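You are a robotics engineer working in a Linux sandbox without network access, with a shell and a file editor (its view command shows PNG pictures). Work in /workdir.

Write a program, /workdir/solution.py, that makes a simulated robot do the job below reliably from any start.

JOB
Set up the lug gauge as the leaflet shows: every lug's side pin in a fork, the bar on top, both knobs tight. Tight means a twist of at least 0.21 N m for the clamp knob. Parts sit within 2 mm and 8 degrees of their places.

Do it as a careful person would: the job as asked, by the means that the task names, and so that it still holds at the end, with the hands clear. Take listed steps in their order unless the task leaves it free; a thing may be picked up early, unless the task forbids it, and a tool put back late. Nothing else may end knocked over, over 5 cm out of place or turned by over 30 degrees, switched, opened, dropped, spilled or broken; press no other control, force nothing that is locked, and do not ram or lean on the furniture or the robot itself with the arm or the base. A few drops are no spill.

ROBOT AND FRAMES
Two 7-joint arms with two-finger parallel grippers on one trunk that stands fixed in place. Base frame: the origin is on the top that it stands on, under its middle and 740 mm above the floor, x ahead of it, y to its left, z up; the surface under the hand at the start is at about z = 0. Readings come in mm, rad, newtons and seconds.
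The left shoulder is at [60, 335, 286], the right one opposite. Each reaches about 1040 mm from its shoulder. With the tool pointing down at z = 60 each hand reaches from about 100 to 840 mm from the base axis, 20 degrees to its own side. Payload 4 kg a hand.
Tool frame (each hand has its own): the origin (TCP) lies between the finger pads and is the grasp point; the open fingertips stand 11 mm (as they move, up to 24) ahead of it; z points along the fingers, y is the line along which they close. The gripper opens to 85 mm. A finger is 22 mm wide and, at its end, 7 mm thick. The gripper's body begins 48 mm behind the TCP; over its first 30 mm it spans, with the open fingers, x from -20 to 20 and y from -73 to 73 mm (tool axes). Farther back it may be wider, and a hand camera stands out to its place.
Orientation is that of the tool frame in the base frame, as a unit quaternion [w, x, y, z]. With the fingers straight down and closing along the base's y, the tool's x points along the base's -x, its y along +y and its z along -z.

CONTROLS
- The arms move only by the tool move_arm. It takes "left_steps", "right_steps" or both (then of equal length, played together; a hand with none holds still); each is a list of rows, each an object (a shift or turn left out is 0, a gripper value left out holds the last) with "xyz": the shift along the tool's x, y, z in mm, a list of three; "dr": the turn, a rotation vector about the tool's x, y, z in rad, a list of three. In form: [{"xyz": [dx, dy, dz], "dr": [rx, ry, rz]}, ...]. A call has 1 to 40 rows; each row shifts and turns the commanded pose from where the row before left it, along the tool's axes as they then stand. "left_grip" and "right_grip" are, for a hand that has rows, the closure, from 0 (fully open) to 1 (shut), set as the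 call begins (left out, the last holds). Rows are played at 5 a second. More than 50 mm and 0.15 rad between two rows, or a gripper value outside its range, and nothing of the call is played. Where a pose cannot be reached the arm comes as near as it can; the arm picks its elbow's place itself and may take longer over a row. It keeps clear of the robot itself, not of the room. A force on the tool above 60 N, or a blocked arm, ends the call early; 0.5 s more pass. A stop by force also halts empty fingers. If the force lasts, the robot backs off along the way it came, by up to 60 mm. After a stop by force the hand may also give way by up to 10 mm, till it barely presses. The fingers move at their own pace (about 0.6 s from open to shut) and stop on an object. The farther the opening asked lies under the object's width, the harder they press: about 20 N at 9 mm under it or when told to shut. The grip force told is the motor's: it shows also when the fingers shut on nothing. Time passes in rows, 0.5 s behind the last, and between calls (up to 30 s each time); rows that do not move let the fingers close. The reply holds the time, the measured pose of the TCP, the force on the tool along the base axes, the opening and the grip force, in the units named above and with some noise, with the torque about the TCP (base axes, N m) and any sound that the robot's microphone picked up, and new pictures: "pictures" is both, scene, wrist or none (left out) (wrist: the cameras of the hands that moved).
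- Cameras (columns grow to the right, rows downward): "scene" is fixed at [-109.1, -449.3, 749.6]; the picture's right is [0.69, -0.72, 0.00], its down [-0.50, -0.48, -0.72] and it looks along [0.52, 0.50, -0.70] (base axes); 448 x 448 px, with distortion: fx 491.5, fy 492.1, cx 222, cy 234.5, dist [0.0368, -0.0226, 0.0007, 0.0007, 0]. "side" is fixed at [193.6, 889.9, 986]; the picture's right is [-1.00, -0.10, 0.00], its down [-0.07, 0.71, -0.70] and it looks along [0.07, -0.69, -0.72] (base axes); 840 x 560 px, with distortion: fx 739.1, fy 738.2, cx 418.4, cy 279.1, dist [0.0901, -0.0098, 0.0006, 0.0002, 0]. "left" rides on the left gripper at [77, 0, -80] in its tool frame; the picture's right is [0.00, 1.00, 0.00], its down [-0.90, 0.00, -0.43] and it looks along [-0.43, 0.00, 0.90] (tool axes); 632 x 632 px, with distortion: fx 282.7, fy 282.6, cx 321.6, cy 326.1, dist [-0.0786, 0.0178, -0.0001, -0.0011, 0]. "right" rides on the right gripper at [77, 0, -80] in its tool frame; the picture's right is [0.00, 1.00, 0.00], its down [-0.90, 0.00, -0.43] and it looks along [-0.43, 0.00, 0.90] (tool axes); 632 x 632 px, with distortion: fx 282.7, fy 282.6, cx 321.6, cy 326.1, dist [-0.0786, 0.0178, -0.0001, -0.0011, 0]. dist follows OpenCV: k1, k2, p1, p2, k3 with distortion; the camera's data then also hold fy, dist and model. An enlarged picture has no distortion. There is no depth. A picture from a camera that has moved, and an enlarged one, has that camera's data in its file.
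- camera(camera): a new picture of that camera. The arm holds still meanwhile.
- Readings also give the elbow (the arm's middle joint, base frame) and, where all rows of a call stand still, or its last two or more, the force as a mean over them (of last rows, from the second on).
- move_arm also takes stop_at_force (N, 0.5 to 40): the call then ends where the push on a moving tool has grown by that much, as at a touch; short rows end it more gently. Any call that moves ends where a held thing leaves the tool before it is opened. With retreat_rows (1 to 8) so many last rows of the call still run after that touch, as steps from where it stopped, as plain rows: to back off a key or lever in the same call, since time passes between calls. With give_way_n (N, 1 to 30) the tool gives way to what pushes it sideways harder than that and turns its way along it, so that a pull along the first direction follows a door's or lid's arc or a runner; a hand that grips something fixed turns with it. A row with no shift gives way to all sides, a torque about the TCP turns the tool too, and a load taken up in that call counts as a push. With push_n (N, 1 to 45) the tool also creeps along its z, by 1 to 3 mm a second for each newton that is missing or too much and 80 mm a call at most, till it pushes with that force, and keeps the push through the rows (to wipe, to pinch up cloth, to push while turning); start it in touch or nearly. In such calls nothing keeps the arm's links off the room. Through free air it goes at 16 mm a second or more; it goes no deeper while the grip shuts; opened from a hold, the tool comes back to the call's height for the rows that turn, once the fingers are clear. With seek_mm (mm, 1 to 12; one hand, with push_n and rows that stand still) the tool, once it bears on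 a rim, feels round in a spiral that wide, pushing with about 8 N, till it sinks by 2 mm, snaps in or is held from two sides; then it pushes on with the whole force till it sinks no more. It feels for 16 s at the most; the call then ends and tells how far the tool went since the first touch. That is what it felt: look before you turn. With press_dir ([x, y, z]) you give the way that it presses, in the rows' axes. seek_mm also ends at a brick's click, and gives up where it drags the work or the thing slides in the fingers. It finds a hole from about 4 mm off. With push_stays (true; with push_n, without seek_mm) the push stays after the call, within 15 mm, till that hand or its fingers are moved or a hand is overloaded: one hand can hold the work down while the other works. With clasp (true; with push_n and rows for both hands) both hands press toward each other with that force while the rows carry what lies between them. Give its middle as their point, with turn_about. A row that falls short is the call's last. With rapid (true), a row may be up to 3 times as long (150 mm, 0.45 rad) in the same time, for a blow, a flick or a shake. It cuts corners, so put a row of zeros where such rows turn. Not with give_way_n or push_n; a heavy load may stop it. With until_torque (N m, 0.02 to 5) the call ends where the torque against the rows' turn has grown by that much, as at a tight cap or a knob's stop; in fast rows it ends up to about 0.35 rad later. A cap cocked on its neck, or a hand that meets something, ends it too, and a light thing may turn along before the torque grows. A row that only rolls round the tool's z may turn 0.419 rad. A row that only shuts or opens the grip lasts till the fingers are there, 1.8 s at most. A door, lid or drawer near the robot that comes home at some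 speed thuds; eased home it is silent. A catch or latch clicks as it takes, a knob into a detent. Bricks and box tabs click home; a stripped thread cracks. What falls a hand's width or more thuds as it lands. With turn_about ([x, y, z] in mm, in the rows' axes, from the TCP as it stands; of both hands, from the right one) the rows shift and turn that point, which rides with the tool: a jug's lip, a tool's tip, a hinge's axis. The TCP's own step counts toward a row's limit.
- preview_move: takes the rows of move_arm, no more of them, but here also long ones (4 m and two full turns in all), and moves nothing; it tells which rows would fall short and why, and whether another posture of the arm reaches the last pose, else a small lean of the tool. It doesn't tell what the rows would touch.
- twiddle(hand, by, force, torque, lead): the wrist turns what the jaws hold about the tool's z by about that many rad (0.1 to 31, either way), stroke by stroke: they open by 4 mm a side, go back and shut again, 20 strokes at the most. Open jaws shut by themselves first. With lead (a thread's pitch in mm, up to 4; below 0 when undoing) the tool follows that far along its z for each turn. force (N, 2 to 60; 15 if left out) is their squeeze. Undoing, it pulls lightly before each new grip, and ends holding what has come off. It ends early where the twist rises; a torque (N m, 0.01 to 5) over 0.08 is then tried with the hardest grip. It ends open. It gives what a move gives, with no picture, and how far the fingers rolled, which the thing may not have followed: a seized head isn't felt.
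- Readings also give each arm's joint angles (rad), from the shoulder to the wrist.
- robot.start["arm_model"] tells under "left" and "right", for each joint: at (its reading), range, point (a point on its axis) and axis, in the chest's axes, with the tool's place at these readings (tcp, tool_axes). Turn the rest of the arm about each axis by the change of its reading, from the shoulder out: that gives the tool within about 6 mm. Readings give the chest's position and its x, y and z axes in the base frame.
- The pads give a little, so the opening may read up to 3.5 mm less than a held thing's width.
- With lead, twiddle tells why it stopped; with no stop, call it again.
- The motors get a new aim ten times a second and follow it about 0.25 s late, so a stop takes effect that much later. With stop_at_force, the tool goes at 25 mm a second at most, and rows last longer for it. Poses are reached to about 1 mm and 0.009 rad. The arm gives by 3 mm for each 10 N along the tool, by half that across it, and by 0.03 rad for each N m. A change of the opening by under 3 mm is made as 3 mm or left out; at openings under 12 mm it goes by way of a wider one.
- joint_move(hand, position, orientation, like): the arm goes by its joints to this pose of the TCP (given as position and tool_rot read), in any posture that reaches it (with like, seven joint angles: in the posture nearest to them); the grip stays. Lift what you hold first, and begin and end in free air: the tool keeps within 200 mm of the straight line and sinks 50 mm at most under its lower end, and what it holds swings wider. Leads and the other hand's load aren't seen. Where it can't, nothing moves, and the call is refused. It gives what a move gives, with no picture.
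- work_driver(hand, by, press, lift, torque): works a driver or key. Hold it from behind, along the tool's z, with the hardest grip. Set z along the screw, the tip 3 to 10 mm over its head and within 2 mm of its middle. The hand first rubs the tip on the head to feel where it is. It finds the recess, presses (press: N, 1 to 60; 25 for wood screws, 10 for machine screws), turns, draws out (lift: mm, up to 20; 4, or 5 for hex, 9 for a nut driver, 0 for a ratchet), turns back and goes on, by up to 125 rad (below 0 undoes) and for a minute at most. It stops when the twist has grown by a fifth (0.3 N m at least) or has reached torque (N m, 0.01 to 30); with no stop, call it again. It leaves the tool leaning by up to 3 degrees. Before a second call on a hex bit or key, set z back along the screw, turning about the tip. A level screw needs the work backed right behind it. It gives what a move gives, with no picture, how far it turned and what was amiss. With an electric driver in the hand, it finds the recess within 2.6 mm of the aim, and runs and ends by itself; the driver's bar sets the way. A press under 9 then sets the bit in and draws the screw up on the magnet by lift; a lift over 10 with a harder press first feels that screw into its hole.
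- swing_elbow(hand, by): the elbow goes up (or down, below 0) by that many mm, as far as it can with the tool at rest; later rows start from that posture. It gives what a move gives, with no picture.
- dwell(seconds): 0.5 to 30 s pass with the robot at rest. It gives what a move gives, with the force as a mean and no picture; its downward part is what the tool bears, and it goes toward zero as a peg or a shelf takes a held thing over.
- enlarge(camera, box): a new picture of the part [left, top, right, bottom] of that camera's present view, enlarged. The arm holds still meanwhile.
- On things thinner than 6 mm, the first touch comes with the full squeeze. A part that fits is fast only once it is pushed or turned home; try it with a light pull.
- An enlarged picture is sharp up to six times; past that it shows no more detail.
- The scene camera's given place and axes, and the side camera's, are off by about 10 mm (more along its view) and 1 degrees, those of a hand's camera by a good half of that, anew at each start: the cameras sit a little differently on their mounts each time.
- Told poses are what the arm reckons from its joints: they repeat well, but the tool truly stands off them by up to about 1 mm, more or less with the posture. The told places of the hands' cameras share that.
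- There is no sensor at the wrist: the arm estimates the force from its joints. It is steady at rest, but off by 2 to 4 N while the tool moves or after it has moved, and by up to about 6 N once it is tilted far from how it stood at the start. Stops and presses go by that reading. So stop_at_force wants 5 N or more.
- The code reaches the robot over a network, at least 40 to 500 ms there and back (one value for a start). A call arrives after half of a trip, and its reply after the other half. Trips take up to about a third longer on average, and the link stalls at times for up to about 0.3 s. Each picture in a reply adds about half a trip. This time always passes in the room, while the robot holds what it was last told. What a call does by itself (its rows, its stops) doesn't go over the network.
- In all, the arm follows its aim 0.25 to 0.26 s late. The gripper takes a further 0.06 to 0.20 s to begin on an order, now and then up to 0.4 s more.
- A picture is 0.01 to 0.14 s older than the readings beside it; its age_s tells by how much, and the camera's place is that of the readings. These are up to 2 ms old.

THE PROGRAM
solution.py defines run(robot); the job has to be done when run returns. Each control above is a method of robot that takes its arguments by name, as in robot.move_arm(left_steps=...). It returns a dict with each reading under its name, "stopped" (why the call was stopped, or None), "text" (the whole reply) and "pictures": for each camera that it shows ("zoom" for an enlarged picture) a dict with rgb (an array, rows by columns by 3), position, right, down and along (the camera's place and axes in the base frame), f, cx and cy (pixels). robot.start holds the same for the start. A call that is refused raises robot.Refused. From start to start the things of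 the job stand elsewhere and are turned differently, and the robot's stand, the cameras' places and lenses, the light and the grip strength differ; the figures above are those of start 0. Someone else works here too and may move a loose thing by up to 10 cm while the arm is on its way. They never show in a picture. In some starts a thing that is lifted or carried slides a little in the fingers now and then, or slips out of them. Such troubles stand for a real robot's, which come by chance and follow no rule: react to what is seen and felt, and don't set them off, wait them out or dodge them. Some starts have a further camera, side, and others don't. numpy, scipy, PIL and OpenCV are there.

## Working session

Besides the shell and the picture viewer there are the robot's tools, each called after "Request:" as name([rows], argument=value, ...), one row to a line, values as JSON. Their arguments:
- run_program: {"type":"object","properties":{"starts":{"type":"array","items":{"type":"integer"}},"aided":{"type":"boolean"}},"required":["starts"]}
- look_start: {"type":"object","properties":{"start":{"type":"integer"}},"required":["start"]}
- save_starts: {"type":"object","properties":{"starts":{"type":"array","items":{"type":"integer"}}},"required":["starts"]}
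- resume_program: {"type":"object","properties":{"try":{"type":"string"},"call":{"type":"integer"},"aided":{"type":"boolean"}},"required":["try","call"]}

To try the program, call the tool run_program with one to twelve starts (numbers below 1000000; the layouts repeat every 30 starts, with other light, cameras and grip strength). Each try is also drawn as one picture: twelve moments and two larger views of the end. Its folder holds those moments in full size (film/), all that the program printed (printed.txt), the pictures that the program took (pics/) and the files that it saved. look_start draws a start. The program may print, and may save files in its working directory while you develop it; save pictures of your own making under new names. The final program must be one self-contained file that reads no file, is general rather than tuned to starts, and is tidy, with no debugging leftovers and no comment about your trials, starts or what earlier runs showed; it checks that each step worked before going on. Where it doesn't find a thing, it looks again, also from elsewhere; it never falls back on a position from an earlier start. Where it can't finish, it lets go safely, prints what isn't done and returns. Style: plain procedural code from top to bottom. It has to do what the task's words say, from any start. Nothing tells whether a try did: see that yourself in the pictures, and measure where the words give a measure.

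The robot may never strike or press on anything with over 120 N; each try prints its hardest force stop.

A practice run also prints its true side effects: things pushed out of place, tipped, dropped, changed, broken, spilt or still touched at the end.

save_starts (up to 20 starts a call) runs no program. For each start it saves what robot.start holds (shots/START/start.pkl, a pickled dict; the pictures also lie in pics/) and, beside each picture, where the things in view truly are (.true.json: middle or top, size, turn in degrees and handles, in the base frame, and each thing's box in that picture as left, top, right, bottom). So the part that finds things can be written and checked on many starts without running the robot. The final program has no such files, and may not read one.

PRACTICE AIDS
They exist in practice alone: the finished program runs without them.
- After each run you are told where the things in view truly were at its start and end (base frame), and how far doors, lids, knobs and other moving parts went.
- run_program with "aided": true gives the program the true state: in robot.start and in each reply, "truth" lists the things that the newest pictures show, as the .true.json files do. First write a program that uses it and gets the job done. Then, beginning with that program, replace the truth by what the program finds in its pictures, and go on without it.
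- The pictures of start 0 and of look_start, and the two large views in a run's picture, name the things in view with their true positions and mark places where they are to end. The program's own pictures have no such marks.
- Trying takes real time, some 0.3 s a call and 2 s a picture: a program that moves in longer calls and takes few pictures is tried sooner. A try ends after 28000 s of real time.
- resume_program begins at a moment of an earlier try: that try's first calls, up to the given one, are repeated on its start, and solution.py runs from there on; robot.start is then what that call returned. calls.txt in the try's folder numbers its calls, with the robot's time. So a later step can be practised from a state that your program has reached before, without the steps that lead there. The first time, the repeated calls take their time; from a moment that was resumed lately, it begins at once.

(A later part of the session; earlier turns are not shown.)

```bash
cd /workdir && wc -l src/*.py && cat build.py && cat x4.py && cat src/a_geo.py src/b_models.py
```

```text
  114 src/a_geo.py
  110 src/b_models.py
  236 src/c_vis.py
   94 src/d_find.py
  252 src/e_arm.py
  153 src/f_survey.py
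  136 src/g_plan.py
  451 src/h_job.py
   51 src/z_dev.py
 1597 total
import glob,sys,re
# build.py final | dev [markfile [experiment.py]]
src=''.join(open(f).read() for f in sorted(glob.glob('/workdir/src/[a-y]_*.py')))
if sys.argv[1]=='final':
    src=''.join(l for l in src.splitlines(True) if '# DBG' not in l)
else:
    src+=open('/workdir/src/z_dev.py').read()+f"RESUME = {['/workdir/'+m for m in sys.argv[2].split(',')] if len(sys.argv)>2 else None!r}\n"
    if len(sys.argv)>3: src+=open(sys.argv[3]).read()
compile(src,'solution.py','exec'); open('/workdir/solution.py','w').write(src); print(len(src.splitlines()),'lines')

# practice only: lets parts fall on the way, to exercise the recovery
_place = place
DROPS = {'seen': set()}
def place(job, hand, seat):
    if 'rng' not in DROPS:
        DROPS['rng'] = np.random.default_rng(int(abs(job['base'][0, 3] * 1e6)) % 100000)
        r = DROPS['rng']; DROPS['at'] = {int(r.choice([0, 1, 8])), *map(int, r.choice(range(2, 8), 2, replace=False)), int(r.choice([9, 10]))}
    n, r = len(job['placed']), DROPS['rng']
    if n in DROPS['at'] and n not in DROPS['seen']:
        DROPS['seen'].add(n)
        goal = at(z=30) @ job['base'] @ seat @ inv(job['held']['T'])
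        poses = route(job, hand, overhead(job['aim'][hand], goal))
        k = int(r.integers(2, len(poses) - 1))
        play(job, {hand: poses[:k + 1]})
        log('DROP', job['held']['kind'], ypr(inv(job['base']) @ poses[k] @ job['held']['T']))
        play(job, {hand: poses[k:k + 2] + [poses[k + 1]] * 3}, job['held']['way']['open'])
        fingers(job, hand, 0)
        raise Trouble('test drop ' + job['held']['kind'])
    _place(job, hand, seat)
from contextlib import suppress
from functools import lru_cache

import cv2
import numpy as np
from scipy.spatial import ConvexHull
from scipy.spatial.transform import Rotation

inv, norm = np.linalg.inv, np.linalg.norm


# ---------------------------------------------------------------- frames

def frame(R=np.eye(3), p=(0, 0, 0)):
    T = np.eye(4)
    T[:3, :3], T[:3, 3] = R, p
    return T


def turn(v):
    return Rotation.from_rotvec(v).as_matrix()


def rotvec(R):
    return Rotation.from_matrix(R[:3, :3]).as_rotvec()


def at(x=0.0, y=0.0, z=0.0, yaw=0.0):
    return frame(turn([0, 0, yaw]), (x, y, z))


def step_of(v):
    return frame(turn(v[3:6]), v[:3])


def put(T, P):
    return np.asarray(P, float) @ T[:3, :3].T + T[:3, 3]


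def bearing(v):
    return np.arctan2(v[1], v[0])


def wrap(a):
    return (a + np.pi) % (2 * np.pi) - np.pi


def tilt_of(T):
    return np.arccos(np.clip(T[2, 2], -1, 1))


def is_near(A, B, shift, angle):
    return norm(A[:3, 3] - B[:3, 3]) < shift and norm(rotvec(inv(A) @ B)) < angle


def grid(*axes):
    return np.stack(np.meshgrid(*axes, indexing='ij'), -1).reshape(-1, len(axes)).astype(float)


# ---------------------------------------------------------------- shapes

def box(x0, x1, y0, y1, z0, z1):
    return grid((x0, x1), (y0, y1), (z0, z1))


def lathe(x, y, profile, sides=16):
    a = np.arange(sides) * 2 * np.pi / sides
    return np.vstack([np.c_[x + r * np.cos(a), y + r * np.sin(a), np.full(sides, z)] for r, z in profile])


def make_body(solids):
    """A union of convex solids, each given by its corners."""
    planes = [np.unique(ConvexHull(s).equations.round(5), axis=0) for s in solids]
    corners = np.vstack(solids)
    mid = (corners.min(0) + corners.max(0)) / 2
    return {'solids': solids, 'planes': np.vstack(planes), 'first': np.cumsum([0] + [len(p) for p in planes[:-1]]),
            'corners': corners, 'mid': mid, 'radius': norm(corners - mid, axis=1).max()}


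def gap_to(body, P):
    """About how far each point lies outside the body."""
    d = P @ body['planes'][:, :3].T + body['planes'][:, 3]
    return np.maximum.reduceat(d, body['first'], axis=1).min(axis=1)


def hidden(body, P, eye, margin=-0.08):
    """Which of the points the body hides from the eye (all in the body's frame)."""
    s = P @ body['planes'][:, :3].T + body['planes'][:, 3] - margin
    d = (eye - P) @ body['planes'][:, :3].T + 1e-9
    enter = np.maximum.reduceat(np.where(d < 0, -s / d, 0), body['first'], axis=1)
    leave = np.minimum.reduceat(np.where(d > 0, -s / d, 1), body['first'], axis=1)
    return (np.maximum(enter, 0) < leave).any(axis=1)


def make_model(solids, holes=(), spacing=1.0):
    """A body with points along its edges; holes are rims (x, y, z, radius, 1 on top or -1 below)."""
    model, rows = make_body(solids), []
    for corners in solids:
        hull = ConvexHull(corners)
        for i, near in enumerate(hull.neighbors):
            for c, j in enumerate(near):
                n1, n2 = hull.equations[i, :3], hull.equations[j, :3]
                if j > i and n1 @ n2 < 0.9999:
                    a, b = corners[np.delete(hull.simplices[i], c)]
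                    n = max(1, round(norm(b - a) / spacing))
                    rows += [np.r_[a + (b - a) * (m + 0.5) / n, (b - a) / norm(b - a), n1, n2] for m in range(n)]
    for x, y, z, r, side in holes:
        for a in np.linspace(0, 2 * np.pi, max(16, round(9 * r / spacing)), endpoint=False):
            rows.append([x + r * np.cos(a), y + r * np.sin(a), z, -np.sin(a), np.cos(a), 0, 0, 0, side, 0, 0, side])
    P, T, N1, N2 = np.split(np.array(rows), 4, axis=1)
    free = (gap_to(model, P + 0.15 * N1 - 0.05 * N2) > 0) & (gap_to(model, P + 0.15 * N2 - 0.05 * N1) > 0)
    bend = (N1 * N2).sum(1)
    model.update(P=P[free], T=T[free], N1=N1[free], N2=N2[free], sharp=((bend < 0.75) | (bend > 0.9999))[free])
    return model


# ---------------------------------------------------------------- the kit's parts and the gripper (mm)

STUD_X, STUD_Y, STUD_TOP = 128.0, 9.0, 48.0
NESTS = np.array([-38.0, -5.0, 28.0])
BLOCK_SIDE = {'red': -1, 'white': 1}
LUG_SIDE = {'gold': -1, 'black': 1}


def board_model():
    """Origin in the middle of the top; y points away from the label."""
    pads = [box(x - 24, x + 24, y - 24, y + 24, 0, 4) for x in (-200, 200) for y in (-49.2, 12.8, 74.8)]
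    rests = [box(x - 3, x + 3, 97, 127, 0, 8) for x in (-75, 75)]
    return make_model([box(-329.3, 329.3, -139.3, 139.3, -10, 0)] + pads + rests, spacing=5)


def base_model():
    """Origin in the middle of the top; the dowels stand toward -y."""
    dowels = [lathe(x, -20, [(3, 0), (3, 5.2), (1.6, 8.9)], 12) for x in (-81, -29, 21, 89)]
    studs = [lathe(x, STUD_Y, [(4, 0), (4, STUD_TOP - 2), (3.1, STUD_TOP)]) for x in (-STUD_X, STUD_X)]
    return make_model([box(-144.4, 144.4, -35.5, 35.5, -16, 0)] + dowels + studs, spacing=2)


def block_model(side):
    """Origin in the middle of the bottom; three nests, each with a peg, two rails and a fork."""
    solids = [box(-52, 52, -24.5, 24.5, 0, 12)]
    rail = ((5.8, 12), (8.65, 12), (5.8, 13.75), (6.87, 15.13), (8.65, 15.13))
    prong = grid((2.72, 5.08), (12, 19.5))
    for x in side * NESTS:
        solids.append(lathe(x, -6, [(2, 12), (2, 15.7), (1, 17.57)], 12))
        for k in (-1, 1):
            solids.append(np.array([[x + k * a, y, z] for y in (0.5, 16.55) for a, z in rail]))
            solids.append(np.array([[x + side * a, 11.5 + k * y, z] for a in (11.1, 14.9) for y, z in prong]))
    return make_model(solids, [(k * (30 + 4 * side), -17.5, 12, 3.32, 1) for k in (-1, 1)], 1.5)


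def lug_model(side):
    """Origin under the middle of the cube; the tongue points along x, the side pin along side * y."""
    def side_pin(profile):
        return lathe(0, 6.63, profile, 12)[:, [0, 2, 1]] * [1, side, 1]
    tongue = np.vstack([box(0, 1, -5.5, 5.5, 0, 2.4), lathe(17.55, 0, [(5.5, 0), (5.5, 2.4)])])
    solids = [box(-5, 5, -5.5, 5.5, 0, 11.2), tongue, lathe(0, 0, [(1.8, 11), (1.8, 15.4), (1.3, 15.9)], 12),
              side_pin([(1.95, 4), (1.95, 14.7), (1.45, 15.2)]), side_pin([(2.6, 4), (2.6, 8)])]
    return make_model(solids, [(17.55, 0, 2.4, 2.32, 1), (17.55, 0, 0, 2.32, -1)], 0.7)


def bar_model():
    """Origin in the middle of the bottom."""
    holes = [(k * STUD_X, 0, 10, 4.16, 1) for k in (-1, 1)]
    holes += [(k * (55 + x), 0, 10, 2.5, 1) for k in (-1, 1) for x in NESTS]
    return make_model([box(-140, 140, -9, 9, 0, 10)], holes, 2)


def knob_model():
    """Origin under the hub; twelve flats."""
    solids = [lathe(0, 0, [(14.9, 5), (14.9, 15)], 12), lathe(0, 0, [(8, 0), (8, 5)], 12)]
    return make_model(solids, [(0, 0, 15, 4.36, 1), (0, 0, 0, 4.36, -1)], 0.8)


def tip_z(width):
    """How far the fingertips stand ahead of the TCP at this opening."""
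    return np.sqrt(57.15 ** 2 - (width / 2 - 5.5) ** 2) - 32.85


def pad_corners(side):
    """A finger's pad, with the origin at the tip of its inner face."""
    rim = [(6.1 + 4.9 * np.cos(a), 4.9 * np.sin(a) - 4.9) for a in np.linspace(0, np.pi / 2, 5)] + [(11, -37.5)]
    return np.array([[k * x, side * y, z] for x, z in rim for k in (-1, 1) for y in (0, 6.6)])


def finger_solids(width):
    """Both fingers in the tool frame: pads, the ribs behind them and the links above."""
    pad = box(-11, 11, 0, 6.6, -37.5, 0)
    rib = np.vstack([box(-8, 8, 6, y, -38, z) for y, z in ((7, -4.5), (11.5, -7), (14, -12))])
    link = np.vstack([box(-14, 14, -1, 20, -50, -36), box(-19, 19, -1, 32, -72, -55)])
    return [(s + [0, width / 2, tip_z(width)]) * [1, side, 1] for side in (-1, 1) for s in (pad, rib, link)]


MODELS = {'board': board_model(), 'base': base_model(), 'bar': bar_model(), 'knob': knob_model(),
          **{kind: block_model(side) for kind, side in BLOCK_SIDE.items()},
          **{kind: lug_model(side) for kind, side in LUG_SIDE.items()}}
PADS = {side: make_model([pad_corners(side)], spacing=0.5) for side in (-1, 1)}
KNOB_HOLE = make_body([lathe(0, 0, [(4.1, -0.1), (4.1, 0.1)])])
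BOARD_SLAB, BOARD_PADS = make_body(MODELS['board']['solids'][:1]), make_body(MODELS['board']['solids'][1:])


def middle(kind, T):
    return put(T, MODELS[kind]['mid'])


def leaflet():
    """The leaflet's steps in order: each part's kind and its seat in the base's frame."""
    blocks = {kind: at(55 * side, -2.5, 0) for kind, side in BLOCK_SIDE.items()}
    steps = list(blocks.items())
    for block, lug in (('red', 'gold'), ('white', 'black')):
        steps += [(lug, blocks[block] @ at(LUG_SIDE[lug] * x, 11.53, 12, -np.pi / 2)) for x in NESTS]
    return steps + [('bar', at(0, STUD_Y, 23.2))] + [('knob', at(x, STUD_Y, 33.2)) for x in (-STUD_X, STUD_X)]


STEPS = leaflet()
BAR_SEAT = dict(STEPS)['bar']


def steps_left(job):
    return [step for step in STEPS if not any(step[0] == kind and np.allclose(step[1], seat) for kind, seat in job['placed'])]


def missing(job, kind):
    return sum(k == kind for k, _ in steps_left(job))
```

```bash
cd /workdir && cat src/e_arm.py src/g_plan.py
```

```text
# ---------------------------------------------------------------- arms and their cameras

HANDS = {'left': 1, 'right': -1}
TRAVEL_Z = 130.0
FULL_WIDTH = 85.2


class Trouble(Exception):
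    """A step did not work."""


def other(hand):
    return 'right' if hand == 'left' else 'left'


def upright(x, y, z, way=0.0):
    """The tool pointing down, with its camera toward the bearing way."""
    return at(x, y, z, way) @ np.diag([1.0, -1, -1, 1])


def tool_of(job, hand):
    w, x, y, z = job['now'][hand + '_tool_rot']
    return frame(Rotation.from_quat([x, y, z, w]).as_matrix(), job['now'][hand + '_position'])


def shoulder(hand):
    return np.array([60.0, 335.0 * HANDS[hand], 286.0])


def reach_of(hand, T):
    """The line from the shoulder to the wrist."""
    return T[:3, 3] - 309.5 * T[:3, 2] - shoulder(hand)


def twist_of(hand, T):
    """How far the camera is turned from facing outward, which is about what the last joint has to give."""
    way = bearing(reach_of(hand, T))
    swing = np.cross(T[:3, 2], [0, 0, -1])
    level = turn(swing / (norm(swing) + 1e-9) * np.arccos(np.clip(-T[2, 2], -1, 1)))
    return wrap(bearing(level @ T[:3, 0]) - way)


def strain(hand, T):
    """How awkward this pose of the tool is for the arm; infinite where it is out of reach."""
    reach, twist, lean = reach_of(hand, T), abs(twist_of(hand, T)), np.pi - tilt_of(T)
    room = norm((put(T, [[77, 0, -80], [20, 0, -200]]) - shoulder(other(hand)))[:, :2], axis=1).min()
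    if norm(reach) < 250 or norm(reach[:2]) > 712 or twist > 2.75 or lean > 0.96 or room < 100:
        return np.inf
    stretch = max(0, 275 - norm(reach)) / 25 + max(0, norm(reach) - 620) / 30 + max(0, 160 - room) / 15
    stretch += max(0, -HANDS[hand] * reach[1] - 540) / 20
    return stretch + 1.5 * max(0, twist - 1.7) + 2 * lean ** 2


def between(A, B):
    """Poses on the straight way from A to B, a row apart, without A."""
    shift, spin = B[:3, 3] - A[:3, 3], rotvec(inv(A) @ B)
    count = int(max(norm(shift) / 46, norm(spin) / 0.14)) + 1
    return [frame(A[:3, :3] @ turn(spin * t), A[:3, 3] + shift * t) for t in np.arange(1, count + 1) / count]


def path(hand, A, B, twist=None):
    """Poses from A on to B that keep off the arm's own foot and within the last joint's range."""
    start = twist_of(hand, A)
    if twist is not None:
        start = twist + wrap(start - twist)
    spin = twist_of(hand, B) - start + wrap(bearing(reach_of(hand, B)) - bearing(reach_of(hand, A)))
    lean = rotvec((turn([0, 0, spin]) @ A[:3, :3]).T @ B[:3, :3])
    least = min(norm(reach_of(hand, A)[:2]), norm(reach_of(hand, B)[:2]), 260)
    poses = [A]
    for t in np.linspace(0, 1, int(max(norm(B[:3, 3] - A[:3, 3]) / 35, (abs(spin) + norm(lean)) / 0.13)) + 2)[1:]:
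        T = frame(turn([0, 0, spin * t]) @ A[:3, :3] @ turn(lean * t), A[:3, 3] + t * (B[:3, 3] - A[:3, 3]))
        out = reach_of(hand, T)[:2]
        T[:2, 3] += out * max(0, least / norm(out) - 1)
        poses += between(poses[-1], T)
    return poses[1:]


def route(job, hand, stops):
    """Poses from the hand's present aim through the stops."""
    poses = [job['aim'][hand]]
    twist = -HANDS[hand] * job['now'][hand + '_joint angles'][6]
    for B in stops:
        poses += path(hand, poses[-1], B, twist if len(poses) == 1 else None)
    return poses


def overhead(A, B):
    """The stops on the way from A to B over everything on the table."""
    return [at(z=TRAVEL_Z - T[2, 3]) @ T for T in (A, B) if T[2, 3] < TRAVEL_Z - 8] + [B]


def rows_of(poses):
    return [{'xyz': D[:3, 3].tolist(), 'dr': rotvec(D).tolist()} for D in (inv(a) @ b for a, b in zip(poses, poses[1:]))]


def reachable(job, hand, stops):
    poses = route(job, hand, stops)
    rows = rows_of([poses[k] for k in np.unique(np.linspace(0, len(poses) - 1, 40).round().astype(int))])
    reply = job['robot'].preview_move(**{hand + '_steps': rows})
    if 'every row is in reach' not in reply['text']: log('preview', reply['text'][:600])  # DBG
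    return 'every row is in reach' in reply['text']


def play(job, paths, width=None, **options):
    """Moves the hands through their poses, with the fingers going to width; tells why it stopped, if it did."""
    rows = {hand: rows_of(poses) for hand, poses in paths.items()}
    count = max(map(len, rows.values())) + 1
    if width is not None:
        options.update({hand + '_grip': float(np.clip(1 - width / FULL_WIDTH, 0, 1)) for hand in paths})
    for k in range(0, count, 40):
        steps = {hand + '_steps': (r + [{}] * count)[k:min(count, k + 40)] for hand, r in rows.items()}
        job['now'] = job['robot'].move_arm(**steps, **options)
        if job['now']['stopped']:
            log('STOP', job['now']['stopped'], job['now']['time_s'])  # DBG
            break
    for hand, poses in paths.items():
        lost = job['now']['stopped'] or not is_near(poses[-1], tool_of(job, hand), 6, 0.06)
        job['aim'][hand] = tool_of(job, hand) if lost else poses[-1]
    return job['now']['stopped']


def move(job, hand, stops, width=None):
    """Through the stops in free air. The readings, which scatter round the commanded pose, then correct the aim."""
    stopped = play(job, {hand: route(job, hand, stops)}, width)
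    T, off = tool_of(job, hand), inv(stops[-1]) @ tool_of(job, hand)
    if stopped or not is_near(stops[-1], T, 6, 0.06):
        log('MISS', ypr(stops[-1]), off[:3, 3], rotvec(off), job['now'][hand + '_joint angles'], job['now']['text'][-500:])  # DBG
        raise Trouble(stopped or 'the arm fell short of its aim')
    nearer = stops[-1] @ step_of(np.r_[0.3 * off[:3, 3], 0.2 * rotvec(off)])
    job['aim'][hand] = nearer if is_near(stops[-1], T, 2.5, 0.02) else T


def travel(job, hand, goal, width=None):
    move(job, hand, overhead(job['aim'][hand], goal), width)


def settle(job, hand, goal):
    """Goes to a goal close by, and again while the tool stands too far beside it."""
    for _ in range(4):
        move(job, hand, [goal])
        off = inv(goal) @ tool_of(job, hand)
        log('  settle', off[:3, 3], (rotvec(off) * 1000).round())  # DBG
        if norm(off[:2, 3]) < 0.65 and abs(rotvec(off)[2]) < 0.005:
            break


def press_on(job, hand, goal, force=10):
    """Straight on to the goal or till a touch, and eases off there; returns how far (mm) the tool lacked."""
    way = goal[:3, 3] - job['aim'][hand][:3, 3]
    way /= norm(way)
    stopped = play(job, {hand: route(job, hand, [goal])}, stop_at_force=force)
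    lack = (goal[:3, 3] - tool_of(job, hand)[:3, 3]) @ way
    e = inv(goal) @ tool_of(job, hand)  # DBG
    log('  press', e[:3, 3], (rotvec(e) * 1000).round(), job['now'][hand + '_wrist_force'])  # DBG
    if not stopped and lack > 1.5:
        play(job, {hand: [goal, at(*(0.5 - lack) * way) @ goal]})
    return lack


def take_posture(job, hand, angles):
    """Brings the arm to rest, by its joints, in the posture nearest to these angles that keeps the tool where it is."""
    now, robot = job['now'], job['robot']
    with suppress(robot.Refused):
        job['now'] = robot.joint_move(hand=hand, position=now[hand + '_position'], orientation=now[hand + '_tool_rot'],
                                      like=[float(a) for a in angles])
    log('posture', hand, now[hand + '_joint angles'], job['now'][hand + '_joint angles'], job['now']['stopped'])  # DBG


def feel_in(job, hand, goal, force):
    """Presses down and feels round for the way in; returns how far (mm) the tool then stands above the goal."""
    down = -job['aim'][hand][2, :3]
    job['now'] = job['robot'].move_arm(**{hand + '_steps': [{}] * 3}, push_n=force, seek_mm=3, press_dir=down.tolist())
    job['aim'][hand] = tool_of(job, hand)
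    e = inv(goal) @ tool_of(job, hand)  # DBG
    log('  feel', e[:3, 3], (rotvec(e) * 1000).round(), job['now'][hand + '_wrist_force'], job['now']['stopped'], [l for l in job['now']['text'].split('\n') if not l.startswith(('left_', 'right_', 'chest'))])  # DBG
    if not job['now']['stopped']:
        # The arm still strains toward where it felt last.
        take_posture(job, hand, job['now'][hand + '_joint angles'])
    return (tool_of(job, hand) - goal)[2, 3]


def fingers(job, hand, width):
    play(job, {hand: [job['aim'][hand]] * 3}, width)


def raise_elbow(job, hand):
    """Swings the elbow up. A shoulder that has flipped over costs reach, so it is turned back while the hand is high."""
    if abs(job['now'][hand + '_joint angles'][2]) > 0.4:
        job['now'] = job['robot'].swing_elbow(hand=hand, by=200)
    q = job['now'][hand + '_joint angles']
    if abs(q[2]) > 2 and tool_of(job, hand)[2, 3] > 190:
        take_posture(job, hand, [wrap(q[0] + np.pi), -q[1], wrap(q[2] + np.pi), *q[3:]])


def parking(hand):
    return upright(360, 600 * HANDS[hand], 260)


def take_turn(job, hand):
    """Makes room for this hand to work."""
    idle = other(hand)
    if norm((tool_of(job, idle) - parking(idle))[:3, 3]) > 20:
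        travel(job, idle, parking(idle))
    job['hand'] = hand
    raise_elbow(job, hand)


def told_place(pic):
    return frame(np.c_[pic['right'], pic['down'], pic['along']], pic['position'])


def view_of(job, hand, pic):
    told = told_place(pic)
    return make_view(pic, told @ job['skew'][hand], told @ inv(job['mount'][hand]), job['now'][hand + '_width'])


def enlarged(job, hand, box):
    return view_of(job, hand, job['robot'].enlarge(camera=hand, box=[int(b) for b in box])['pictures']['zoom'])


def picture(job, hand, point, radius):
    """An enlarged view of what lies within radius (mm) of the point."""
    lens = job['lens'][hand]
    C = put(inv(tool_of(job, hand) @ job['mount'][hand] @ job['skew'][hand]), point)
    r2 = (C[0] ** 2 + C[1] ** 2) / C[2] ** 2
    u = C[:2] / C[2] * (1 + lens['dist'][0] * r2 + lens['dist'][1] * r2 ** 2) * lens['f'] + [lens['cx'], lens['cy']]
    size = lens['rgb'].shape[0]
    half = int(np.clip(radius * lens['f'] / C[2], size / 12 + 1, size / 2 - 1))
    u = np.clip(u, half, size - half).astype(int)
    return enlarged(job, hand, [u[0] - half, u[1] - half, u[0] + half, u[1] + half])


def look_twice(job, centre, radius):
    """Close views from two sides of what lies within radius (mm) of centre; none if no hand gets there."""
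    options = []
    for hand in HANDS:
        spot = upright(*centre[:2], 170 if radius > 120 else TRAVEL_Z, bearing(centre - shoulder(hand)))
        for x, y in grid(range(-90, 91, 30), (0, 40, -40)):
            stops = [spot @ at(x - 27, y + 55 * side) for side in (-1, 1)]
            cost = max(strain(hand, T) for T in stops) + np.hypot(x, y) / 25 + 0.7 * (hand != job['hand'])
            options += [(cost, hand, stops)] * int(cost < np.inf)
    for _, hand, stops in sorted(options, key=lambda option: option[0])[:10]:
        take_turn(job, hand)
        if reachable(job, hand, overhead(job['aim'][hand], stops[0]) + stops[1:]):
            views = []
            for T in stops:
                travel(job, hand, T, FULL_WIDTH)
                views.append(picture(job, hand, centre, radius))
            return views
    return []


# ---------------------------------------------------------------- choosing a grasp

def hold(axis, centre, width, spare, depths, slides, cost=0.0):
    """Two faces to grip: the fingers close along axis, open by spare, and reach past centre by a depth."""
    return {'axis': np.array(axis, float), 'centre': np.array(centre, float), 'width': width,
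            'open': width + spare, 'depths': depths, 'slides': slides, 'cost': cost}


LUG_HOLDS = [hold((1, 0, 0), (0, 0, 8), 10, 7, (3.3, 2.2, 5, 0.5), (0, 2.5, -2.5, 5, -5, 8, -8)),
             hold((0, 1, 0), (14, 0, 1.2), 11, 7, (4, 2, 6), (0, 3, -3, 6, -6), 6.0)]
BLOCK_HOLDS = [hold((0, 1, 0), (0, 0, 6), 49, spare, (3.5, 1), (0, 10, -10, 20, -20, 30, -30), cost)
               for spare, cost in ((12, 0.0), (6, 1.5))]
HOLDS = {'gold': LUG_HOLDS, 'black': LUG_HOLDS, 'red': BLOCK_HOLDS, 'white': BLOCK_HOLDS,
         'bar': [hold((0, 1, 0), (0, 0, 5), 18, spare, (3, 1), (0, 12, -12), cost) for spare, cost in ((10, 0.0), (6, 1.5))],
         'knob': [hold((np.cos(a), np.sin(a), 0), (0, 0, 10), 28.8, 10, (4, 2), (0,))
                  for a in np.radians(np.arange(15, 180, 30))]}
PITCHES = np.radians([0, 7, -7] + [k * a for a in range(15, 181, 15) for k in (1, -1)])
ROLLS = np.radians([0, 6, -6, 12, -12])
# The table, and the room that the leaflet may take behind the board, in the board's frame.
SURROUNDS = make_body([box(-900, 900, -600, 600, -60, -10),
                       np.array([[x, y, z] for x in (-310, 310) for y, z in ((150, -10), (345, 265), (400, -10))])])


@lru_cache
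def gripper(width):
    above = [box(-20, 20, -45, 45, -78, -48), lathe(0, 0, [(45, -78), (45, -200)], 8), box(45, 100, -24, 24, -120, -62)]
    return make_model(finger_solids(width) + above, spacing=3)


def clearance(width, T, obstacles):
    """The least gap (mm, up to 5) between the gripper at T and the obstacles (body, place)."""
    hand, least = gripper(width), 5.0
    points = put(T, hand['P'])
    for body, place in obstacles:
        P = put(inv(place), points)
        P = P[((P > body['corners'].min(0) - 5) & (P < body['corners'].max(0) + 5)).all(1)]
        if len(P):
            least = min(least, gap_to(body, P).min(), gap_to(hand, put(inv(T) @ place, body['corners'])).min())
    return least


def obstacles_of(job, taken):
    """All that stands about, as (body, place), but for the one part of the kind that is being taken."""
    loose = [(kind, T) for kind, found in job['loose'].items() for T in found[:max(0, missing(job, kind) - (kind == taken))]]
    return [(SURROUNDS, job['board']), (MODELS['board'], job['board'])] + [(MODELS[k], T) for k, T in on_base(job) + loose]


def free_places(job, kind, R):
    """Roomy places on the bare board for a part that rests turned by R, at any yaw, where both hands reach well."""
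    model, board = MODELS[kind], job['board']
    centre, eye = board[:3, 3], put(board, [0, 0, 1e5])
    bare = shadow(BOARD_SLAB, board, eye, centre, 250, 2)
    for body, place in [(BOARD_PADS, board)] + obstacles_of(job, kind)[2:]:
        bare *= 1 - shadow(body, place, eye, centre, 250, 2)
    room = 2 * cv2.distanceTransform(bare.astype(np.uint8), cv2.DIST_L2, 3)
    rest = frame(R, -R @ model['mid'])
    spots = put(board, grid(range(-285, 286, 15), range(-120, 121, 10), [-put(rest, model['corners'])[:, 2].min()]))
    places = []
    for yaw in bearing(board[:, 0]) + np.arange(12) * np.pi / 6:
        outline = put(at(yaw=yaw) @ rest, model['P'][::3])
        u = ((spots[:, None] + outline - centre)[..., :2] / 2 + 250).astype(int)
        gaps = np.minimum(room[u[..., 1], u[..., 0]].min(1), min(40, 900 / model['radius'] + 8))
        merits = gaps - 0.03 * norm(spots[:, :2] - [340, 0], axis=1)
        places += [(merits[k], at(*spots[k], yaw) @ rest) for k in np.argsort(-merits)[:2] if gaps[k] > 5]
    return [place for merit, place in places if merit > max(m for m, _ in places) - 6]


def grasps(kind, T):
    """Ways to grip a part that lies at T. The pads undo a roll as they shut, so 'shut' may differ from 'come'."""
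    for way in HOLDS[kind]:
        for y in (way['axis'], -way['axis']):
            level = frame(np.c_[np.cross(y, [0, 0, -1]), y, [0, 0, -1]], way['centre'])
            for pitch, roll in grid(PITCHES, ROLLS):
                shut = level @ step_of([0, 0, 0, 0, pitch, 0])
                come = shut @ step_of([0, 0, 0, roll, 0, 0])
                if (T @ come)[2, 2] > -0.57:
                    continue
                for depth in way['depths']:
                    for slide in way['slides']:
                        back = at(slide, 0, depth - tip_z(way['width']))
                        cost = way['cost'] + 4 * min(abs(pitch), 0.5) + 22 * abs(roll) + 0.1 * abs(slide)
                        cost += 1.2 * (way['depths'][0] - depth if depth <= way['depths'][0] else 0.5)
                        yield {'way': way, 'come': come @ back, 'shut': shut @ back, 'pitch': pitch, 'cost': cost}


def pick_options(job, kind, T):
    """(cost, hand, grasp) for each grasp of the part at T that a hand can take, the cheapest first."""
    options = [(grasp['cost'] + strain(hand, T @ grasp['come']) + 0.7 * (hand != job['hand']), hand, grasp)
               for grasp in grasps(kind, T) for hand in HANDS]
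    return sorted((option for option in options if option[0] < np.inf), key=lambda option: option[0])


def crowding(job, width, tool, obstacles):
    """The cost of having the open fingers close to things; it grows with each setback."""
    gap = clearance(width, tool, obstacles)
    return np.inf if gap < 0.7 else 1.5 * (1 + job['wary']) * max(0, min(2.2 + job['wary'], 5) - gap)


def plan_carry(job, kind, T, options, goals):
    """The best hand and grasp to take a part from T to one of the goals, or None."""
    obstacles, plans = obstacles_of(job, kind), []
    for cost, hand, grasp in options:
        if len(plans) > 5 and cost > sorted(p['cost'] for p in plans)[5]:
            break
        width = grasp['way']['open']
        if 'crowding' not in grasp:
            grasp['crowding'] = crowding(job, width, T @ grasp['come'], obstacles + [(MODELS[kind], T)])
        if grasp['crowding'] < np.inf:
            ease, k = min((strain(hand, goal @ grasp['shut']), k) for k, goal in enumerate(goals))
            if ease < np.inf:
                cost += ease + grasp['crowding'] + crowding(job, width, goals[k] @ grasp['shut'], obstacles)
                cost += min(crowding(job, grasp['way']['width'], goals[k] @ grasp['shut'], obstacles), 2.5)
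                plans += [dict(grasp, cost=cost, hand=hand, goal=goals[k])] * int(cost < np.inf)
    for plan in sorted(plans, key=lambda p: p['cost'])[:12]:
        hand, pick, drop = plan['hand'], T @ plan['come'], plan['goal'] @ plan['shut']
        take_turn(job, hand)
        if reachable(job, hand, overhead(tool_of(job, hand), pick) + overhead(pick, drop)):
            log('plan', hand, round(plan['cost'], 1), 'pitch', round(np.degrees(plan['pitch'])), 'tcp', plan['come'][:3, 3], 'open', plan['way']['open'],  # DBG
                'twist', round(twist_of(hand, pick), 2), round(twist_of(hand, drop), 2), 'span', norm(reach_of(hand, pick)).round())  # DBG
            return plan
    return None


def plan_aside(job, kind, T, options):
    """A carry that sets the part down where and how it is easier to take again, or None."""
    tips = [turn(np.multiply(axis, a)) for a in (0.45, -0.45, 0.62, -0.62) for axis in ((1, 0, 0), (0, 1, 0))]
    sides = {'knob': [turn([np.pi / 2, 0, 0]) @ turn([0, 0, a]) for a in np.radians(np.arange(15, 360, 30))],
             **{lug: [turn([0, -np.pi / 2, 0]), turn([side * np.pi / 2, 0, 0])] for lug, side in LUG_SIDE.items()}}
    for R in [np.eye(3)] + tips + (sides.get(kind, []) if tilt_of(T) > 1.8 else []):
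        goals = free_places(job, kind, R)
        plan = plan_carry(job, kind, T, options, goals) if goals else None
        if plan:
            return plan
    return None
```

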